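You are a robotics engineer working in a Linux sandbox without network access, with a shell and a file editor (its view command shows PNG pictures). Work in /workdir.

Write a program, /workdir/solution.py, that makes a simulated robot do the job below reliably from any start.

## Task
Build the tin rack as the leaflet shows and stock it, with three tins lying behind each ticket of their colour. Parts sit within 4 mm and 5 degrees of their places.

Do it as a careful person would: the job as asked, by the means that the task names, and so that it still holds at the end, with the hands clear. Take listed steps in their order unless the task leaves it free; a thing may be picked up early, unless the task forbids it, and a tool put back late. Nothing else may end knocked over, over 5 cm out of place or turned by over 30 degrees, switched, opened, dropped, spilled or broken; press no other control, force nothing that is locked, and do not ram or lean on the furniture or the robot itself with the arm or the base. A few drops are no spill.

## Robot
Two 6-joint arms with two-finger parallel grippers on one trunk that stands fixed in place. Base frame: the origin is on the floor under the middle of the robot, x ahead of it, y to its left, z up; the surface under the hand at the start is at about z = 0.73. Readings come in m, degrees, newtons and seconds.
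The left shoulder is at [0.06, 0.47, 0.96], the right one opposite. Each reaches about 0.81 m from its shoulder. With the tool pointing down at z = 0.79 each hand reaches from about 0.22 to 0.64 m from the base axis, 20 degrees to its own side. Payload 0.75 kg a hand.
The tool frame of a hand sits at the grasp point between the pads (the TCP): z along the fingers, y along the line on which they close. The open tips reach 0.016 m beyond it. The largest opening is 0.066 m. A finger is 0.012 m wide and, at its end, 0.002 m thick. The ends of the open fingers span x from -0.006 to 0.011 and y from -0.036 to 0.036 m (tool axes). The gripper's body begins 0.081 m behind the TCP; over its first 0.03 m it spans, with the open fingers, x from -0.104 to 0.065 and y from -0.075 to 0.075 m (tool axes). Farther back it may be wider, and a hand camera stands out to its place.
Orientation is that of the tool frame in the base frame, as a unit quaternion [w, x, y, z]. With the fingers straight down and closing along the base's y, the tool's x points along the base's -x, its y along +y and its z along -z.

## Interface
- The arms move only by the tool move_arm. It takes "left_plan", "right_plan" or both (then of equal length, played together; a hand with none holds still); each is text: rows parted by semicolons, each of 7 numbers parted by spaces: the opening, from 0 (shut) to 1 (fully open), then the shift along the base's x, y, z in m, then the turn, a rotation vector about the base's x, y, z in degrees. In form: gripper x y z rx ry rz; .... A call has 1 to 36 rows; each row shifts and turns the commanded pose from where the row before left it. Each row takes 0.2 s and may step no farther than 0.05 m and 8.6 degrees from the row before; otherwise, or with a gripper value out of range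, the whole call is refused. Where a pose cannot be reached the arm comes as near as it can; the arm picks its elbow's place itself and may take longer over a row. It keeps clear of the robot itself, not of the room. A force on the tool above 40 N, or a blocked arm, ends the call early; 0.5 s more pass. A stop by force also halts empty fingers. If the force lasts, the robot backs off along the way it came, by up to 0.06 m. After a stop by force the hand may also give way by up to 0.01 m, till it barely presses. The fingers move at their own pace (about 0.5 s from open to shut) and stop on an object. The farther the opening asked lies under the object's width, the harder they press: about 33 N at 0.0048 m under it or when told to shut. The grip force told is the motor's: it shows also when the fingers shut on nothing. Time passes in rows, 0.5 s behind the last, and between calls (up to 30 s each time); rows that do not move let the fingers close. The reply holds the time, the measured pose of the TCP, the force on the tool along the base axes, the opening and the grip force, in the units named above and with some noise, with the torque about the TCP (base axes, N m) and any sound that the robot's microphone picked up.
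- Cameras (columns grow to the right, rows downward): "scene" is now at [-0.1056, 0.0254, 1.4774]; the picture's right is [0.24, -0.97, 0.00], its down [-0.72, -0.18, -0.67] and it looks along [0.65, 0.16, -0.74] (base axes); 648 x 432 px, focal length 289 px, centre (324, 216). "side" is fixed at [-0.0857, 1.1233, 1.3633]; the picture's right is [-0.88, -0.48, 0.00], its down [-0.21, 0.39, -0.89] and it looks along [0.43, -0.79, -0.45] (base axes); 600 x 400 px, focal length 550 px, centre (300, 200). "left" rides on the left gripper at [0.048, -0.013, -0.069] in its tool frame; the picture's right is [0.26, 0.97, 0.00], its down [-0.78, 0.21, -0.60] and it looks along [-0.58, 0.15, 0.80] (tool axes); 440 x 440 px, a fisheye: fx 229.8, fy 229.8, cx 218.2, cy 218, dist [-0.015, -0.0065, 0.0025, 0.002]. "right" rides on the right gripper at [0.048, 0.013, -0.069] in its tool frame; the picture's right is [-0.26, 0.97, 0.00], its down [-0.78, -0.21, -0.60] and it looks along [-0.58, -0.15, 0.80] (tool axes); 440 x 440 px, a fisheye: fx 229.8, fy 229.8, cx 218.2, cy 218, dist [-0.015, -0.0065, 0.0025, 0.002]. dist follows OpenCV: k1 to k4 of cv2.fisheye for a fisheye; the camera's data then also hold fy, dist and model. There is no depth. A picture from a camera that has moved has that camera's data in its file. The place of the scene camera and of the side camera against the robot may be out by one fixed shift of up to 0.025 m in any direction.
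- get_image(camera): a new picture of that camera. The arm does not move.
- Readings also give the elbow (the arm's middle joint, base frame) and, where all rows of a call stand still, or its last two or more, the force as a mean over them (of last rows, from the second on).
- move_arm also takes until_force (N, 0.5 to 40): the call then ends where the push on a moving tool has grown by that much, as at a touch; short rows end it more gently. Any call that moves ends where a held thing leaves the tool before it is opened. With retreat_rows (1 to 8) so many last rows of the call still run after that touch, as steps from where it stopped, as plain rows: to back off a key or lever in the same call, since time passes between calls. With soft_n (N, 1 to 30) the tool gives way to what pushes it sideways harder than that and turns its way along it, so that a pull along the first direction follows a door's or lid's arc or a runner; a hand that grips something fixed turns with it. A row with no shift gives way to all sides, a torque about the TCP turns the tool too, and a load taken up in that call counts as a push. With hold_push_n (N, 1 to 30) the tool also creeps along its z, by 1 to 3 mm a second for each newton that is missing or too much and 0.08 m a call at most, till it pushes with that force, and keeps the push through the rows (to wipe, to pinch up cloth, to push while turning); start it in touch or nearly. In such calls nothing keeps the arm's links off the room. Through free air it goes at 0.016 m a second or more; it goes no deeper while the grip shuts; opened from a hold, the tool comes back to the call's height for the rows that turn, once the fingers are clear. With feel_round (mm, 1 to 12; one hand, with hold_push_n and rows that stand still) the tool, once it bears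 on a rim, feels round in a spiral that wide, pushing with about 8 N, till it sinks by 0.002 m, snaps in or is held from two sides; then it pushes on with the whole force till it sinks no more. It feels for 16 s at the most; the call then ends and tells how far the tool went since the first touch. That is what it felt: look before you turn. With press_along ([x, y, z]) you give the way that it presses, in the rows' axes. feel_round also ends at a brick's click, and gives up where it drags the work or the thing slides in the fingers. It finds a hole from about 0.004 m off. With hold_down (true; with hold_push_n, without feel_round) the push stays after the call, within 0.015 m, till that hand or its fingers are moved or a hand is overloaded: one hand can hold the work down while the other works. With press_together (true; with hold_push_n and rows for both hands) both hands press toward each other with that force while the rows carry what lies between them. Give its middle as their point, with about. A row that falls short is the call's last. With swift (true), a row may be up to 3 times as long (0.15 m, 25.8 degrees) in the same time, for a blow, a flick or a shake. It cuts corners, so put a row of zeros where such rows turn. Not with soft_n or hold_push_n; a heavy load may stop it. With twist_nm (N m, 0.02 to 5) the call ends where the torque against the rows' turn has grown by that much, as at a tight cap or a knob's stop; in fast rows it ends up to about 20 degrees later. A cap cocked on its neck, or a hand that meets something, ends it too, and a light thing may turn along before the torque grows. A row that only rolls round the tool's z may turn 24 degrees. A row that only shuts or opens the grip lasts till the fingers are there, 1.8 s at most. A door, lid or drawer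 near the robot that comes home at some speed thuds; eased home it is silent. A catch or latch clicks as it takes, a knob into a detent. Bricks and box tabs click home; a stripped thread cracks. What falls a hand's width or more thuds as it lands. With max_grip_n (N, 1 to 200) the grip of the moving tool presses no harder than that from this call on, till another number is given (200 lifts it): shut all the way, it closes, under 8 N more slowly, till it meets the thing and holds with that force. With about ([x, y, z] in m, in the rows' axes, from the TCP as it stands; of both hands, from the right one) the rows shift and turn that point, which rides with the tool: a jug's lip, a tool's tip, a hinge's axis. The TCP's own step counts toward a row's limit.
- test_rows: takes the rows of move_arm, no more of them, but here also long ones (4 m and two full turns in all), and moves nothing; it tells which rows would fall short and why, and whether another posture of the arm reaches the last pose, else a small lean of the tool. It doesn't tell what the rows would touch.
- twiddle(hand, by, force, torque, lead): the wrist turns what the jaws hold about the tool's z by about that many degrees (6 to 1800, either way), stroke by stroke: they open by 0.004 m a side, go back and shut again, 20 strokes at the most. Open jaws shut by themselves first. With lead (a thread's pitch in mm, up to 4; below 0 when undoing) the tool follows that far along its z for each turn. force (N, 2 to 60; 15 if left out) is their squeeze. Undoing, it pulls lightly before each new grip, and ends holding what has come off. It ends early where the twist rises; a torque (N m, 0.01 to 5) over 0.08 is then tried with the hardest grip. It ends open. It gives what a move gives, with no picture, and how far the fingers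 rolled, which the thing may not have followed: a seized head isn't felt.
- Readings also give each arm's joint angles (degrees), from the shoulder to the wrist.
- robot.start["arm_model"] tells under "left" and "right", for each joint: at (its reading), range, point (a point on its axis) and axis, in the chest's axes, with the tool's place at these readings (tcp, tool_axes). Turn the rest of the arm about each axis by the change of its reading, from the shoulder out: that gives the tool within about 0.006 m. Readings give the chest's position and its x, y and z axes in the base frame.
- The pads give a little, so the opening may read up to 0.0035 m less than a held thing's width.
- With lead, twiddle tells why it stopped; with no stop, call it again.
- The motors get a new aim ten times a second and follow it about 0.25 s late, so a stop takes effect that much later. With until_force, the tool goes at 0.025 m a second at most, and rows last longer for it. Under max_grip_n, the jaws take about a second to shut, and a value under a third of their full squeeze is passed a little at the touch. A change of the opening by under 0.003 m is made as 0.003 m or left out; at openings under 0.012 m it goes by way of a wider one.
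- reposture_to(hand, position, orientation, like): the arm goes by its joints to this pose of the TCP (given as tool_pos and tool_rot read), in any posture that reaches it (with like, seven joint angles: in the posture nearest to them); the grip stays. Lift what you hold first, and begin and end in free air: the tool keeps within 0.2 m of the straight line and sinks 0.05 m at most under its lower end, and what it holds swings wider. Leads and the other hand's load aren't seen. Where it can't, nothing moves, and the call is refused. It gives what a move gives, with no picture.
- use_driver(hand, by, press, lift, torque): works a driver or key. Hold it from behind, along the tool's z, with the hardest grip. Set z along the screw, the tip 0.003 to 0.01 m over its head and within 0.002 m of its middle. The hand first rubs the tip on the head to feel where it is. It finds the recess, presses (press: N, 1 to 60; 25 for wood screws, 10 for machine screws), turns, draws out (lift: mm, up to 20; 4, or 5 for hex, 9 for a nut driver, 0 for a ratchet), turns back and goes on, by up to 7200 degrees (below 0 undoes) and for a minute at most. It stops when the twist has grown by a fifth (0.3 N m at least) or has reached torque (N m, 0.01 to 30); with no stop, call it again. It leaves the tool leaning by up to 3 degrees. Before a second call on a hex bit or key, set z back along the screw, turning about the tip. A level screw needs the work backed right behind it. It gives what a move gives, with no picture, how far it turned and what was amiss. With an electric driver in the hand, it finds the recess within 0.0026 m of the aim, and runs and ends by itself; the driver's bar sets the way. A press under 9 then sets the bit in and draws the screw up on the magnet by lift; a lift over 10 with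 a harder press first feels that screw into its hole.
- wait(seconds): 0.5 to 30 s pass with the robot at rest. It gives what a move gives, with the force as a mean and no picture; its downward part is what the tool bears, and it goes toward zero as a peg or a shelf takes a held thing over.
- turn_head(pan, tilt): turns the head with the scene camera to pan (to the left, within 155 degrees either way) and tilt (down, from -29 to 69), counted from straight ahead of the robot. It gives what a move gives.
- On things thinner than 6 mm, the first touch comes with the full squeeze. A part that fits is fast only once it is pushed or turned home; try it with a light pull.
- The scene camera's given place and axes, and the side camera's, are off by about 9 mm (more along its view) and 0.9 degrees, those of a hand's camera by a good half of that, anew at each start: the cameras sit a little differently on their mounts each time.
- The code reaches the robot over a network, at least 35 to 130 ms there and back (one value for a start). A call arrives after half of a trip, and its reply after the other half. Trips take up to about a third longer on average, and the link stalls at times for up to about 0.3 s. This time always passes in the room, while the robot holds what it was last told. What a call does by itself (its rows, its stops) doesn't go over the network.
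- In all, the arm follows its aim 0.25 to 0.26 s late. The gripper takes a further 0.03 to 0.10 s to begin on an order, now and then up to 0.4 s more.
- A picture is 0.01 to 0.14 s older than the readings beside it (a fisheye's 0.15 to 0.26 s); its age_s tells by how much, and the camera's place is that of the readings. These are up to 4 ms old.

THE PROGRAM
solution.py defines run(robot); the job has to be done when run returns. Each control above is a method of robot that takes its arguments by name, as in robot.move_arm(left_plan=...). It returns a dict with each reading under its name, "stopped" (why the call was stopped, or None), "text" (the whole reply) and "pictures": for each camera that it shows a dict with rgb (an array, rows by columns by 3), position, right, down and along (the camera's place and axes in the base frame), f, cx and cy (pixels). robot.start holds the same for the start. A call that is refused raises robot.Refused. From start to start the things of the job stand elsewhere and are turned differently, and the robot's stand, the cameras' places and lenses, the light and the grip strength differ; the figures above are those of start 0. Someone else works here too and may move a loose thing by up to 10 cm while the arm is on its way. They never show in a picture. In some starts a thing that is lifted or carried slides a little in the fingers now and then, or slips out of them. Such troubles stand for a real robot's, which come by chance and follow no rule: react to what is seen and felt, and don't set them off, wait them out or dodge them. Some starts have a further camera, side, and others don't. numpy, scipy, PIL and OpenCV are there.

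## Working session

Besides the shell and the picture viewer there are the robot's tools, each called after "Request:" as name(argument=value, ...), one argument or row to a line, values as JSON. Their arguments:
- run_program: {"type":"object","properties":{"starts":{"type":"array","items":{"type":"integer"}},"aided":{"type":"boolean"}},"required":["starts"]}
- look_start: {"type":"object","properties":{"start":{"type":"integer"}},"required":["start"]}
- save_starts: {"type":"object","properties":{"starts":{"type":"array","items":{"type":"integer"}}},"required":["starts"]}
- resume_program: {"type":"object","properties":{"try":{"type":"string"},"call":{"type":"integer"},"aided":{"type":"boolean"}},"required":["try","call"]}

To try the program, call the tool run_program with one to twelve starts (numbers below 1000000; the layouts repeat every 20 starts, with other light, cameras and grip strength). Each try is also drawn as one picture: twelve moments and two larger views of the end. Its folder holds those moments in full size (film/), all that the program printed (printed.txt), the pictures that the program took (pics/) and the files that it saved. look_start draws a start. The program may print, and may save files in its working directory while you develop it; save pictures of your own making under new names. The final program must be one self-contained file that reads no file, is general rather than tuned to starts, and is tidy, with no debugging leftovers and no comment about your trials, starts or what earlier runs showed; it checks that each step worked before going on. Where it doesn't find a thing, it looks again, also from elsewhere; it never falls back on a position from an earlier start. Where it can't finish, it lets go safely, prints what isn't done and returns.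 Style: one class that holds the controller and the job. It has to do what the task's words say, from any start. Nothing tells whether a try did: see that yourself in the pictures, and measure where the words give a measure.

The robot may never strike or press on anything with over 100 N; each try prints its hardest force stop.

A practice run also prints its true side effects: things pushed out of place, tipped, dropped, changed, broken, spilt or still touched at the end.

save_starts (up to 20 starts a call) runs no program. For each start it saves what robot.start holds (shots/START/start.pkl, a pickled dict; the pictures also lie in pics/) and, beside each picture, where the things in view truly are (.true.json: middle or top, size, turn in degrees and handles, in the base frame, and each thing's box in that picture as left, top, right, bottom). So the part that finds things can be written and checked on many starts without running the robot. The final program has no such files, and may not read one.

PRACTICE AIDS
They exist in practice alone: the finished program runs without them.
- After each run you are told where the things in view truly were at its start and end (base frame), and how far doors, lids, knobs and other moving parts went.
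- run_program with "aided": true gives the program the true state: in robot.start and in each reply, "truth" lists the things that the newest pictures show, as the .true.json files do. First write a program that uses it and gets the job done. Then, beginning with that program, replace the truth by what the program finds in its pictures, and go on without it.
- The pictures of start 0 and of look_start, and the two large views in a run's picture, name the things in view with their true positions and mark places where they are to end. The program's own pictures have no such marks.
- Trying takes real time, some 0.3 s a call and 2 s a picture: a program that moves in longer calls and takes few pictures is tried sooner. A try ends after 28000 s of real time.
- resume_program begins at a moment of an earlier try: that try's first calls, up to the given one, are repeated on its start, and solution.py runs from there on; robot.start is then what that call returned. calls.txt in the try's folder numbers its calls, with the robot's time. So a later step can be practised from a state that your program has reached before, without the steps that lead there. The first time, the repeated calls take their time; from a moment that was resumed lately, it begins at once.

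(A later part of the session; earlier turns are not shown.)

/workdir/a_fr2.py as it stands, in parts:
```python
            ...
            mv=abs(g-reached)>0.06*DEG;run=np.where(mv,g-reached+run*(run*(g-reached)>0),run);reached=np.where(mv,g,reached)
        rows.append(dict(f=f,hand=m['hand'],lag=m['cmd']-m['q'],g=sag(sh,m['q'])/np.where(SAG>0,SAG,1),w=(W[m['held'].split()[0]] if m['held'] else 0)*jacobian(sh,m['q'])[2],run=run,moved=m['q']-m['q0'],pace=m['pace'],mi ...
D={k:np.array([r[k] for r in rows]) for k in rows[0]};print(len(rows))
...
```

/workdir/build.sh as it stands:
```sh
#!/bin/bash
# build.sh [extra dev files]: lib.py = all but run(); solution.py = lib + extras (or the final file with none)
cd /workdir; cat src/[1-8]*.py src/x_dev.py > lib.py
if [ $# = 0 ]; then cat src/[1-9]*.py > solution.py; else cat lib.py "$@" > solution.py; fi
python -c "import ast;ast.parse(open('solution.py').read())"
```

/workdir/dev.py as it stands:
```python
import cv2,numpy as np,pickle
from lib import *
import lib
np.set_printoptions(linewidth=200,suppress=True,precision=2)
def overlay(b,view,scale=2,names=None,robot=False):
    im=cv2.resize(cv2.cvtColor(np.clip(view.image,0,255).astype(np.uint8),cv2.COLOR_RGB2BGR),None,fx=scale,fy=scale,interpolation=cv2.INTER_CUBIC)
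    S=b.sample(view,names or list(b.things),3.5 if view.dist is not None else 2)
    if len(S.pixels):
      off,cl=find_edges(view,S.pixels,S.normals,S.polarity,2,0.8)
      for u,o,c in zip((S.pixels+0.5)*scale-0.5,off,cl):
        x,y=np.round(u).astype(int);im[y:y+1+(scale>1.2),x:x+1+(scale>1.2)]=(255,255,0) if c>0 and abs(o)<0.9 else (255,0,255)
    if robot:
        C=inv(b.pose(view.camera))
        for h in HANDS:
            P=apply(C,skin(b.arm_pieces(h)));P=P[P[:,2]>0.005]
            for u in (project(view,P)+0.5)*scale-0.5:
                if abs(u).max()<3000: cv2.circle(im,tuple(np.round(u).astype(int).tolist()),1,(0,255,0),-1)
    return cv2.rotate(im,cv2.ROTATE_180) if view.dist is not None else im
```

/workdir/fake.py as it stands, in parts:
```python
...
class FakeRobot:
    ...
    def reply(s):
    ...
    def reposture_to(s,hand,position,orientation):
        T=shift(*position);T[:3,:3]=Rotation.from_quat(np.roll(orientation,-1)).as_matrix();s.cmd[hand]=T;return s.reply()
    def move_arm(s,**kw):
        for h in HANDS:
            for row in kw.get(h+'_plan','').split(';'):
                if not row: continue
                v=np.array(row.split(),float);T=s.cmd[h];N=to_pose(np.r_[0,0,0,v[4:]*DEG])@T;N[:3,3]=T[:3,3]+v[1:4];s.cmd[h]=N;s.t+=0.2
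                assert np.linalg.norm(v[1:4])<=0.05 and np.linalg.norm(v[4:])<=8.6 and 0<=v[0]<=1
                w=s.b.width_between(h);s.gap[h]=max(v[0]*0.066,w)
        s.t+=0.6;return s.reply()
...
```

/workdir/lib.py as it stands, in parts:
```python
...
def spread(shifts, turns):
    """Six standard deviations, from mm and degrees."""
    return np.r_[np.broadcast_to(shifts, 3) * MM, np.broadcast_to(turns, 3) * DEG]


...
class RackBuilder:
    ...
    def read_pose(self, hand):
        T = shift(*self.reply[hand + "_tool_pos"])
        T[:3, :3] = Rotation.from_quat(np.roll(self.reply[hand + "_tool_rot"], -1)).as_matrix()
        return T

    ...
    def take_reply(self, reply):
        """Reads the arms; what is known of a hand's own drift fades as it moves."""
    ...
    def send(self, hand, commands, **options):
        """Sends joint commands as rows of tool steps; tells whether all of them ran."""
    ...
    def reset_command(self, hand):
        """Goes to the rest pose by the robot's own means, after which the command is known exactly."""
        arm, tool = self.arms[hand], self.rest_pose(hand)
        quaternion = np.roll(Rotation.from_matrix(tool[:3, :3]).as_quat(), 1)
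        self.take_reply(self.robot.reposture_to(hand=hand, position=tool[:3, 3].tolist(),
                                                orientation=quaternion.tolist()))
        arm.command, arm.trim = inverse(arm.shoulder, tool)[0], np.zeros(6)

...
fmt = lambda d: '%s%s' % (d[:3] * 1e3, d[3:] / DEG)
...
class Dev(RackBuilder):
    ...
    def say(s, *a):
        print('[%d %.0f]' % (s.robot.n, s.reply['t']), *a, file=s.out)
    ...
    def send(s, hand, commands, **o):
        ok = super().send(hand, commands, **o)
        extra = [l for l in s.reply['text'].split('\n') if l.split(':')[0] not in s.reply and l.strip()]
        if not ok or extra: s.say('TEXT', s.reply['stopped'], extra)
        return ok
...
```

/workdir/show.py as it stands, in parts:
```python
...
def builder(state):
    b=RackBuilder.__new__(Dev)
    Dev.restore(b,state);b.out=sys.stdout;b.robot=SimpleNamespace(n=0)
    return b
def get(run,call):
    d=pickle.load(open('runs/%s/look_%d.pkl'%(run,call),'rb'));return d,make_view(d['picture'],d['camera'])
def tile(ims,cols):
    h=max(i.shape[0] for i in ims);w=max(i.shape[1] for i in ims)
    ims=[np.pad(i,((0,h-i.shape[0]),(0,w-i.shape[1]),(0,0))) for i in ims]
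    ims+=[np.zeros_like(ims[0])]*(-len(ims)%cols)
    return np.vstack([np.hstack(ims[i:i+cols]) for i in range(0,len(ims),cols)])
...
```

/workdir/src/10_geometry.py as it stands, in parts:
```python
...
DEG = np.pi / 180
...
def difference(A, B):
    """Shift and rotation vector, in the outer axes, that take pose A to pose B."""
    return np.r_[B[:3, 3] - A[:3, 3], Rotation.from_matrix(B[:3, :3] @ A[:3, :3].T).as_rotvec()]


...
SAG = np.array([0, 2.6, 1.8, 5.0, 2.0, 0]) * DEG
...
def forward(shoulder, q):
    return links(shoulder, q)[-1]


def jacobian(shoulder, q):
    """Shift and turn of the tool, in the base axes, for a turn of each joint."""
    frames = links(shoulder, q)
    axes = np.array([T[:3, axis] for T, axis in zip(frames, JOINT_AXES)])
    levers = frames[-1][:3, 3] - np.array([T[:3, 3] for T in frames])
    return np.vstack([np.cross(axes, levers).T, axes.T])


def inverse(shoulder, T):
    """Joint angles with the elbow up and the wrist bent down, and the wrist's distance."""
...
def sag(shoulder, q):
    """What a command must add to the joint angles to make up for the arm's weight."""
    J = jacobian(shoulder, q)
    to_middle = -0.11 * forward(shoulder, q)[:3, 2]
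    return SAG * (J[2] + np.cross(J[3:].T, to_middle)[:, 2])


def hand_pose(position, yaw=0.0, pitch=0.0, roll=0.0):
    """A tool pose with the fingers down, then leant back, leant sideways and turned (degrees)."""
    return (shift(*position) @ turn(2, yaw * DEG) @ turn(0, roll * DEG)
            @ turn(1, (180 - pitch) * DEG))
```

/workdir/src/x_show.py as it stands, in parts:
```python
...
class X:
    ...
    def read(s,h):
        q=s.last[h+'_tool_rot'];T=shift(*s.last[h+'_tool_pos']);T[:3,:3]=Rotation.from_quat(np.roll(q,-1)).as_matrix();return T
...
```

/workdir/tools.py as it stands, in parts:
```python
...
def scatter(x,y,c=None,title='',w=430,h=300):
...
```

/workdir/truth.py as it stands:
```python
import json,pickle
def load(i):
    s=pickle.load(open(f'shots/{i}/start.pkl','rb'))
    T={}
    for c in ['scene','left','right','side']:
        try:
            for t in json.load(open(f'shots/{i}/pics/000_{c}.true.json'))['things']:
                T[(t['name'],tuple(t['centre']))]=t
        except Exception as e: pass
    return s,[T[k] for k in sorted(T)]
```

View /workdir/v/s.png

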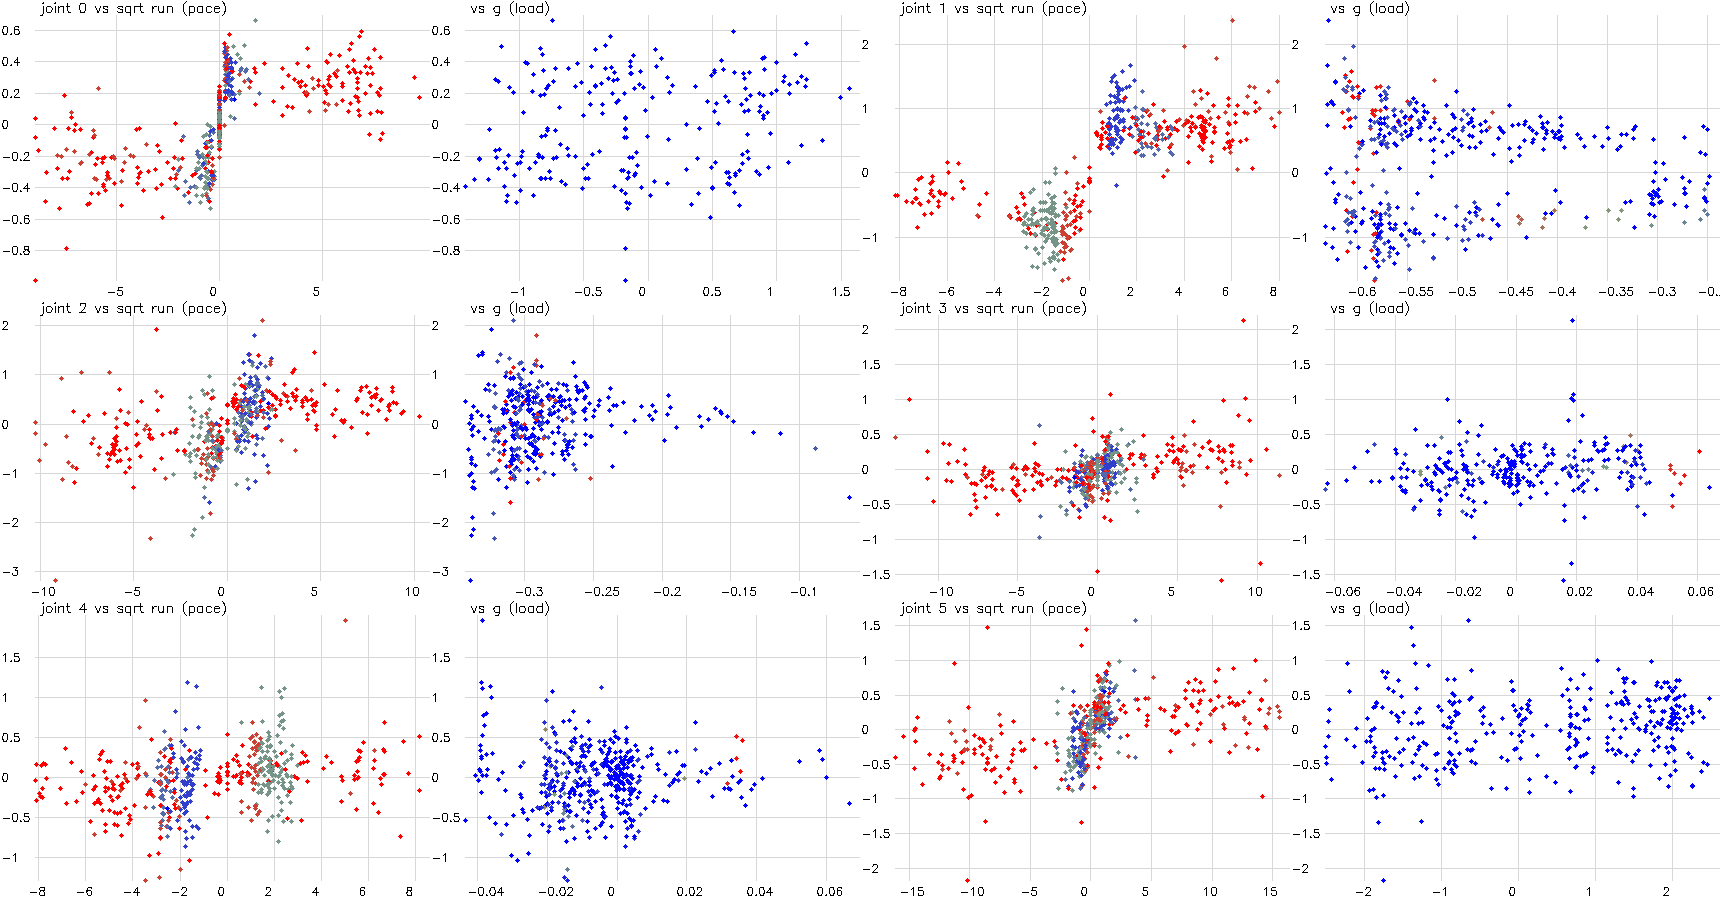

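```bash
cd /workdir; cat > a_fr3.py <<'EOF'
exec(open('a_fr2.py').read().replace("trim=m['trim'])","trim=m['trim'],call=m['call'],cmd=m['cmd'],sh=sh)").split("ims=[]")[0])
s=np.sign(D['run']);pl=np.array([.27,.03,.14,.14,.09,.3])+abs(D['g'])*np.array([0,1.38,.8,0,0,0])+abs(D['w'])*np.array([0,.11,.1,0,0,0])
model=(D['g']*np.array([0,2.4,2.1,5,2,0])+D['w']*np.array([0,.32,.2,.5,.3,0])+s*pl)*DEG
E=np.array([difference(forward(sh,q+m),forward(sh,c)) for sh,q,m,c in zip(D['sh'],D['q'],model,D['cmd'])])/spread(1,1)
ims=[]
for f in np.unique(D['f'])[[0,4,5]]:
    k=(D['f']==f)&(D['hand']=='left')
    for j in (0,1,2): ims.append(scatter(D['call'][k].astype(float),E[k,j],D['pace'][k],f[5:15]+' axis %d'%j))
    ims.append(scatter(D['q'][k,2]/DEG,((D['lag']-model)/DEG)[k,2],D['pace'][k],'res q3 vs q3'))
cv2.imwrite('v/s.png',tile(ims,4))
EOF
python a_fr3.py 007; sed -n 30,36p runs/007_start1/calls.txt | cut -c1-400
```

```text
478
30 72.5 s move_arm
31 72.6 s get_image
32 80.4 s move_arm
33 81.7 s move_arm
34 81.8 s get_image
35 82.2 s get_image
36 84.0 s move_arm
```

View /workdir/v/s.png

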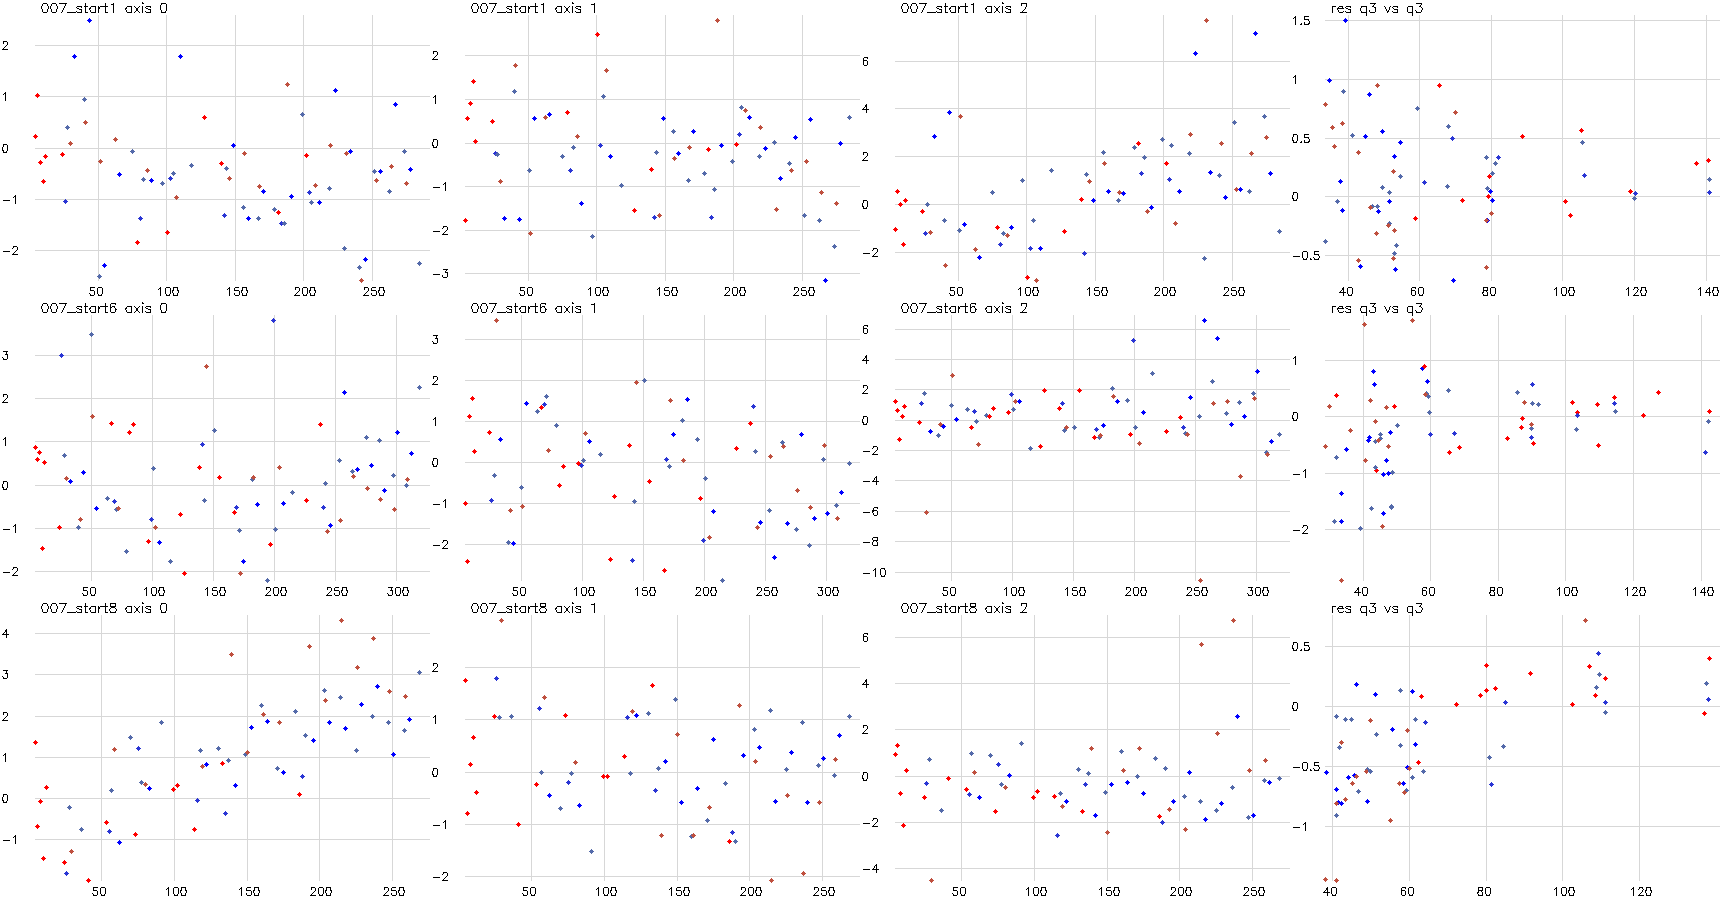

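```bash
cd /workdir; cat > a_fr4.py <<'EOF'
from show import *
from tools import scatter
rows=[]
for run in sorted(sum([glob.glob('runs/%s_*'%r) for r in sys.argv[1:]],[])):
    last={}
    for f in sorted(glob.glob(run+'/look_*.pkl'),key=lambda f:int(f.split('_')[-1][:-4])):
        d=pickle.load(open(f,'rb'));b=builder(d['before'])
        for h,a in b.arms.items():
            if last.get(h)==a.command.tobytes(): continue
            last[h]=a.command.tobytes();b.take_reply(b.reply);q=a.angles
            tau=jacobian(a.shoulder,q).T@np.r_[b.reply[h+'_contact_force'],b.reply[h+'_ft_torque']]
            rows.append(dict(run=run,hand=h,call=d['call'],q=q,cmd=a.command,tau=tau,sh=a.shoulder,g=sag(a.shoulder,q)/np.where(SAG>0,SAG,1),held=a.held or ''))
D={k:np.array([r[k] for r in rows]) for k in rows[0]};pickle.dump(D,open('v/D.pkl','wb'));lag=(D['cmd']-D['q'])/DEG;ims=[];M=np.zeros_like(lag)
for j in range(6):
    A=np.c_[D['tau'][:,j],D['g'][:,j]];w=1/(1+(D['call']/60)**2)*np.clip(D['q'][:,2]/DEG/80,0,1)**2;x=np.linalg.lstsq(A*w[:,None],lag[:,j]*w,rcond=1e-5)[0];M[:,j]=A@x
    print(j,np.round(x,3).tolist(),'rms',(lag[:,j]-M[:,j]).std().round(3),'early',(lag[:,j]-M[:,j])[D['call']<24].std().round(3))
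    ims.append(scatter(D['tau'][:,j],lag[:,j]-x[1]*D['g'][:,j],D['call'],'lag %d vs torque'%j))
E=np.array([difference(forward(sh,q+m*DEG),forward(sh,c)) for sh,q,m,c in zip(D['sh'],D['q'],M,D['cmd'])])/spread(1,1)
k=(D['run']==np.unique(D['run'])[-1])&(D['hand']=='left')
for j in range(6): ims.append(scatter(D['call'][k].astype(float),E[k,j],None,'drift axis %d'%j))
cv2.imwrite('v/s.png',tile(ims,4))
EOF
python a_fr4.py 007
```

```text
0 [-0.162, 0.0] rms 0.272 early 0.285
1 [-0.117, 2.053] rms 0.656 early 0.695
2 [-0.213, 1.664] rms 0.586 early 0.292
3 [-0.027, 9.218] rms 0.324 early 0.172
4 [0.06, 9.337] rms 0.444 early 0.221
5 [-3.773, 0.0] rms 0.373 early 0.263
```

View /workdir/v/s.png

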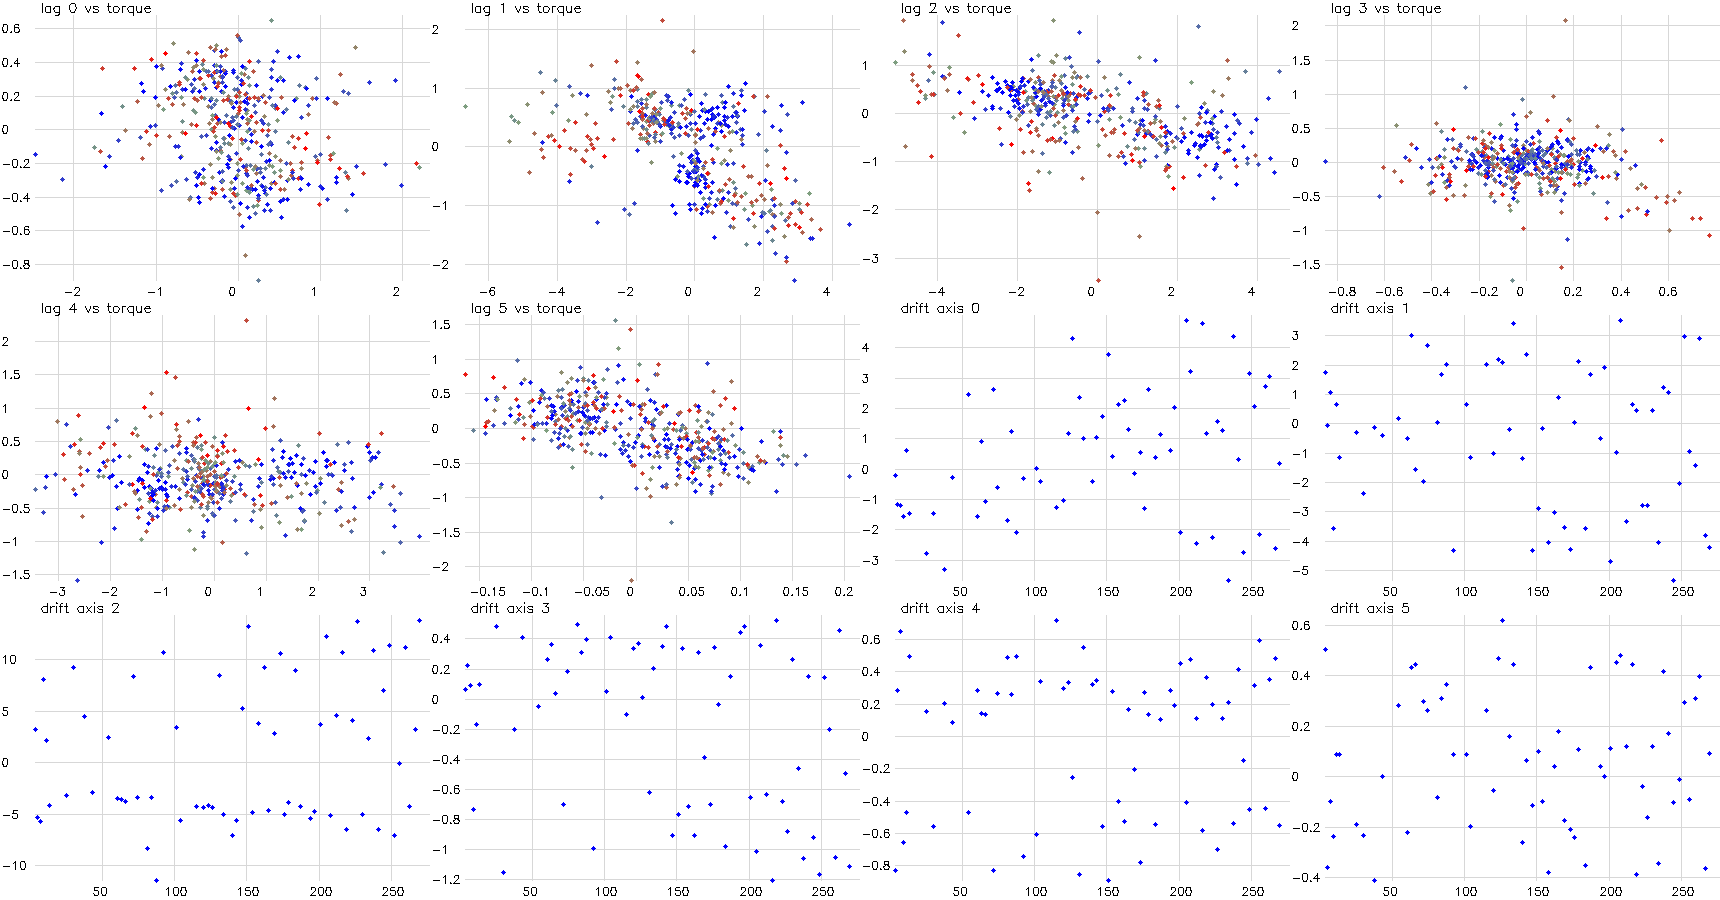

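```bash
cd /workdir; cat > src/x_drift.py <<'EOF'


def run(robot):
    b = Dev(robot); h = 'left'; a = b.arms[h]; log = []
    def raw(row, n):
        b.take_reply(robot.move_arm(left_plan=';'.join([row] * n))); return a.angles
    def sync(T):
        quaternion = np.roll(Rotation.from_matrix(T[:3, :3]).as_quat(), 1); t = b.reply['t']
        b.take_reply(robot.reposture_to(hand=h, position=T[:3, 3].tolist(), orientation=quaternion.tolist())); a.command = inverse(a.shoulder, T)[0]
        b.say('sync', b.reply['t'] - t, (a.command - a.angles) / DEG * 100)
    def go(q, n, tag, hold=1):
        q0 = a.angles; c0 = a.command; b.send(h, [c0 + (q - c0) * (k + 1) / n for k in range(n)] + [q] * hold)
        log.append(dict(tag=tag, c0=c0, cmd=q, q0=q0, q=a.angles, n=n, F=b.reply['left_contact_force'], M=b.reply['left_ft_torque']))
    b.reset_command('right')
    T = hand_pose((0.45, 0.06, 0.86), 0); sync(T); Q = a.command
    b.say(b.reply['text'])
    raw('1 0 0.005 0 0 0 1', 3); P = b.read_pose(h)
    for row in ('1 0 0.00004 0 0 0 0.04',) * 3 + ('1 0 0.00014 0 0 0 0.004',) * 2:
        raw(row, 36); b.say(row, fmt(difference(P, b.read_pose(h)))); P = b.read_pose(h)
    sync(T)
    rng = np.random.default_rng(0); off = np.array([4, -8, 8, 6, 6, 8]) * DEG
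    for k in range(8):
        go(Q + off, 4, 'off'); go(Q, 6, 'home'); b.say('home', (a.command - a.angles) / DEG * 100, fmt(difference(T, b.read_pose(h))))
        if k % 2:
            path = [Q + np.array([10, -25, 25, 0, 0, 0]) * DEG + rng.uniform(-1, 1, 6) * np.array([10, 8, 10, 25, 15, 50]) * DEG for _ in range(8)]
            b.send(h, [p + (q - p) * (i + 1) / 9 for p, q in zip([Q] + path, path + [Q + off]) for i in range(9)])
    sync(T)
    for sign in (1, -1):
        for k in range(16): go(a.command + sign * np.array([.1, .15, .1, .06, .06, .1]) * DEG, 1, 'creep')
        for k in range(6): go(a.command + sign * np.array([.3, .4, .3, .2, .2, .3]) * DEG, 1, 'small')
    sync(T)
    for n, size in ((2, 1), (4, 1), (2, 3), (4, 3), (8, 3)):
        for sign in (-1, -1, 1, 1): go(a.command + sign * size * np.array([1, 1.5, -1, 1, 1, 1]) * DEG, n, 'step%d' % size)
    pickle.dump(log, open('log.pkl', 'wb'))
EOF
./build.sh src/x_drift.py
```

```text
(no output)
```

Request:
run_program(
  starts=[1],
)

```text
start 1: the program ran to its end; ended at 227 s after 103 calls; force stops 0; side effects: none; picture: runs/008_start1/film.png
truly, at the start (base frame, m): tin rack base middle [0.437, 0.041, 0.738], turned -86.0 degrees; ramp middle [0.31, 0.367, 0.763], turned 180.0 degrees; tomato ticket middle [0.388, 0.227, 0.752], turned 0.0 degrees; small tomato puree tin middle [0.386, -0.292, 0.761], turned -92.0 degrees; small tomato puree tin middle [0.306, -0.199, 0.761], turned -92.0 degrees; small tomato puree tin middle [0.467, -0.385, 0.761], turned -92.0 degrees; ramp middle [0.388, 0.367, 0.763], turned 180.0 degrees; peas ticket middle [0.466, 0.227, 0.752], turned 0.0 degrees; small garden pea tin middle [0.299, -0.379, 0.761], turned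 -92.0 degrees; small garden pea tin middle [0.474, -0.205, 0.761], turned -92.0 degrees; small garden pea tin middle [0.39, -0.202, 0.761], turned -92.0 degrees; ramp middle [0.466, 0.367, 0.763], turned 180.0 degrees; milk ticket middle [0.31, 0.227, 0.752], turned 0.0 degrees; small milk tin middle [0.47, -0.295, 0.761], turned -92.0 degrees; small milk tin middle [0.383, -0.382, 0.761], turned -92.0 degrees; small milk tin middle [0.302, -0.289, 0.761], turned -92.0 degrees
truly, at the end (base frame, m): tin rack base middle [0.437, 0.041, 0.738], turned -86.0 degrees; ramp middle [0.31, 0.367, 0.763], turned 180.0 degrees; tomato ticket middle [0.388, 0.227, 0.752], turned 0.0 degrees; small tomato puree tin middle [0.386, -0.292, 0.761], turned -92.0 degrees; small tomato puree tin middle [0.306, -0.199, 0.761], turned -92.0 degrees; small tomato puree tin middle [0.467, -0.385, 0.761], turned -92.0 degrees; ramp middle [0.388, 0.367, 0.763], turned 180.0 degrees; peas ticket middle [0.466, 0.227, 0.752], turned 0.0 degrees; small garden pea tin middle [0.299, -0.379, 0.761], turned -92.0 degrees; small garden pea tin middle [0.474, -0.205, 0.761], turned -92.0 degrees; small garden pea tin middle [0.39, -0.202, 0.761], turned -92.0 degrees; ramp middle [0.466, 0.367, 0.763], turned 180.0 degrees; milk ticket middle [0.31, 0.227, 0.752], turned 0.0 degrees; small milk tin middle [0.47, -0.295, 0.761], turned -92.0 degrees; small milk tin middle [0.383, -0.382, 0.761], turned -92.0 degrees; small milk tin middle [0.302, -0.289, 0.761], turned -92.0 degrees
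```

```bash
cd /workdir; ls; ls runs | tail -20; cat runs/008_start1/dev.txt; cat src/x_drift.py; wc -l src/*
```

```text
a_fr2.py
a_fr3.py
a_fr4.py
a_fric.py
a_grip.py
a_joint.py
a_show.py
a_top.py
a_tray.py
build.sh
dev.py
dev.txt
eng.py
fake.py
fit_base.pkl
fit_cams.pkl
fit_left.pkl
fit_right.pkl
kin.py
lg.sh
lib.py
lib0.py
m_base.py
m_kin.py
m_kin2.py
m_left.py
m_right.py
pics
runs
shapes0.py
shots
show.py
solution.py
src
start0
t_fake.py
t_lay.py
t_mount.py
t_plan.py
t_scene.py
tools.py
truth.py
v
vis0.py
002_start0
003_start1
004_start1
004_start2
004_start3
004_start5
005_start1
006_start1
006_start2
006_start6
006_start7
007_start1
007_start2
007_start3
007_start5
007_start6
007_start8
008_start1
[1 4] sync 1.2999999999999998 [ 17.4 -68.8 -75.7  -3.5 -50.7  17.2]
[1 4] t: 4.3
left_tool_pos: [0.4444, 0.0636, 0.8494]
left_tool_rot: [-0.01, 0.0, 1.0, 0.012]
left_contact_force: [-9.3, 9.0, 1.1]
left_ft_torque: [0.09, 0.06, 0.11]
left_finger_gap: 0.066
left_finger_force: 0.1
left_joint angles: [46.6, 51.0, 0.0, 49.1, 0.0, 81.7, 46.6]
left_elbow: [0.2461, 0.2729, 1.1018]
right_tool_pos: [0.3606, -0.519, 1.014]
right_tool_rot: [-0.012, 0.085, 0.996, 0.001]
right_contact_force: [5.8, 0.2, 2.0]
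right_ft_torque: [0.0, 0.07, -0.07]
right_finger_gap: 0.066
right_finger_force: 0.0
right_joint angles: [-9.3, -8.7, 0.0, 108.6, 0.0, 81.4, 0.4]
right_elbow: [0.074, -0.4721, 1.2661]
chest position: [0.0001, -0.0001, 0.9601]
chest axes: [[1.0, 0.0, 0.0], [0.0, 1.0, 0.0], [0.0, 0.0, 1.0]]
head pan, tilt: [6.7, 44.3]
[1 13] 1 0 0.00004 0 0 0 0.04 [0.1 1.  0. ][-0.2 -0.1  1.4]
[1 21] 1 0 0.00004 0 0 0 0.04 [0.6 0.  2.8][ 0.  -0.   1.6]
[1 29] 1 0 0.00004 0 0 0 0.04 [0.4 0.1 0.5][-0.1 -0.1  1.6]
[1 37] 1 0 0.00014 0 0 0 0.004 [-1.3  3.4 -4.1][0.3 0.4 0.2]
[1 44] 1 0 0.00014 0 0 0 0.004 [ 0.   3.1 -0.3][ 0.  -0.   0.2]
[1 46] sync 1.0 [ -27.1  -30.7 -150.4    7.3   47.3   38. ]
[3 49] home [-21.  -79.4 -57.3  -8.7 -64.4 -28.6] [ -2.6   6.1 -10.7][1.5 1.3 0. ]
[5 53] home [-32.8 -71.8 -60.7   7.2 -52.  -64.9] [ -1.9   6.3 -10.1][ 1.3  1.3 -0.3]
[10 76] home [ -36.4  -43.  -119.7   -2.2  -38.1  -72.3] [ -2.5   7.9 -10.3][ 1.4  1.3 -0.3]
[12 80] home [-42.3 -75.5 -62.5  -1.5 -22.  -42.8] [ -0.4   6.5 -10.6][1.1 1.  0. ]
[17 101] home [ -47.2  -14.  -161.1   -8.8   10.1  -61.2] [-1.3  8.5 -9.6][ 1.1  1.  -0.1]
[19 105] home [ -46.1  -22.  -177.4    7.    12.2  -82.7] [ -2.3   8.6 -11.2][ 1.3  1.3 -0.3]
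[24 128] home [ -44.   -31.6 -149.     0.4   10.3  -54. ] [ -1.6   7.9 -10.7][ 1.1  1.1 -0.1]
[26 132] home [ -45.8   13.8 -222.1   -2.1   37.6  -82.1] [ -2.4   9.1 -10. ][ 1.3  1.1 -0.3]
[29 152] sync 1.0 [  -3.4  -50.4 -109.6    8.4  -30.2  -41.8]
[73 196] sync 0.8000000000000114 [ -33.2 -243.4  -61.2    9.4  -30.4  -50.9]


def run(robot):
    b = Dev(robot); h = 'left'; a = b.arms[h]; log = []
    def raw(row, n):
        b.take_reply(robot.move_arm(left_plan=';'.join([row] * n))); return a.angles
    def sync(T):
        quaternion = np.roll(Rotation.from_matrix(T[:3, :3]).as_quat(), 1); t = b.reply['t']
        b.take_reply(robot.reposture_to(hand=h, position=T[:3, 3].tolist(), orientation=quaternion.tolist())); a.command = inverse(a.shoulder, T)[0]
        b.say('sync', b.reply['t'] - t, (a.command - a.angles) / DEG * 100)
    def go(q, n, tag, hold=1):
        q0 = a.angles; c0 = a.command; b.send(h, [c0 + (q - c0) * (k + 1) / n for k in range(n)] + [q] * hold)
        log.append(dict(tag=tag, c0=c0, cmd=q, q0=q0, q=a.angles, n=n, F=b.reply['left_contact_force'], M=b.reply['left_ft_torque']))
    b.reset_command('right')
    T = hand_pose((0.45, 0.06, 0.86), 0); sync(T); Q = a.command
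    b.say(b.reply['text'])
    raw('1 0 0.005 0 0 0 1', 3); P = b.read_pose(h)
    for row in ('1 0 0.00004 0 0 0 0.04',) * 3 + ('1 0 0.00014 0 0 0 0.004',) * 2:
        raw(row, 36); b.say(row, fmt(difference(P, b.read_pose(h)))); P = b.read_pose(h)
    sync(T)
    rng = np.random.default_rng(0); off = np.array([4, -8, 8, 6, 6, 8]) * DEG
    for k in range(8):
        go(Q + off, 4, 'off'); go(Q, 6, 'home'); b.say('home', (a.command - a.angles) / DEG * 100, fmt(difference(T, b.read_pose(h))))
        if k % 2:
            path = [Q + np.array([10, -25, 25, 0, 0, 0]) * DEG + rng.uniform(-1, 1, 6) * np.array([10, 8, 10, 25, 15, 50]) * DEG for _ in range(8)]
            b.send(h, [p + (q - p) * (i + 1) / 9 for p, q in zip([Q] + path, path + [Q + off]) for i in range(9)])
    sync(T)
    for sign in (1, -1):
        for k in range(16): go(a.command + sign * np.array([.1, .15, .1, .06, .06, .1]) * DEG, 1, 'creep')
        for k in range(6): go(a.command + sign * np.array([.3, .4, .3, .2, .2, .3]) * DEG, 1, 'small')
    sync(T)
    for n, size in ((2, 1), (4, 1), (2, 3), (4, 3), (8, 3)):
        for sign in (-1, -1, 1, 1): go(a.command + sign * size * np.array([1, 1.5, -1, 1, 1, 1]) * DEG, n, 'step%d' % size)
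    pickle.dump(log, open('log.pkl', 'wb'))
  156 src/10_geometry.py
  259 src/20_shapes.py
  206 src/30_vision.py
  196 src/40_estimate.py
  244 src/50_look.py
  191 src/60_motion.py
   86 src/70_plan.py
  206 src/80_job.py
   80 src/x_dev.py
   34 src/x_drift.py
   13 src/x_full.py
   87 src/x_show.py
   10 src/x_survey.py
 1768 total
```

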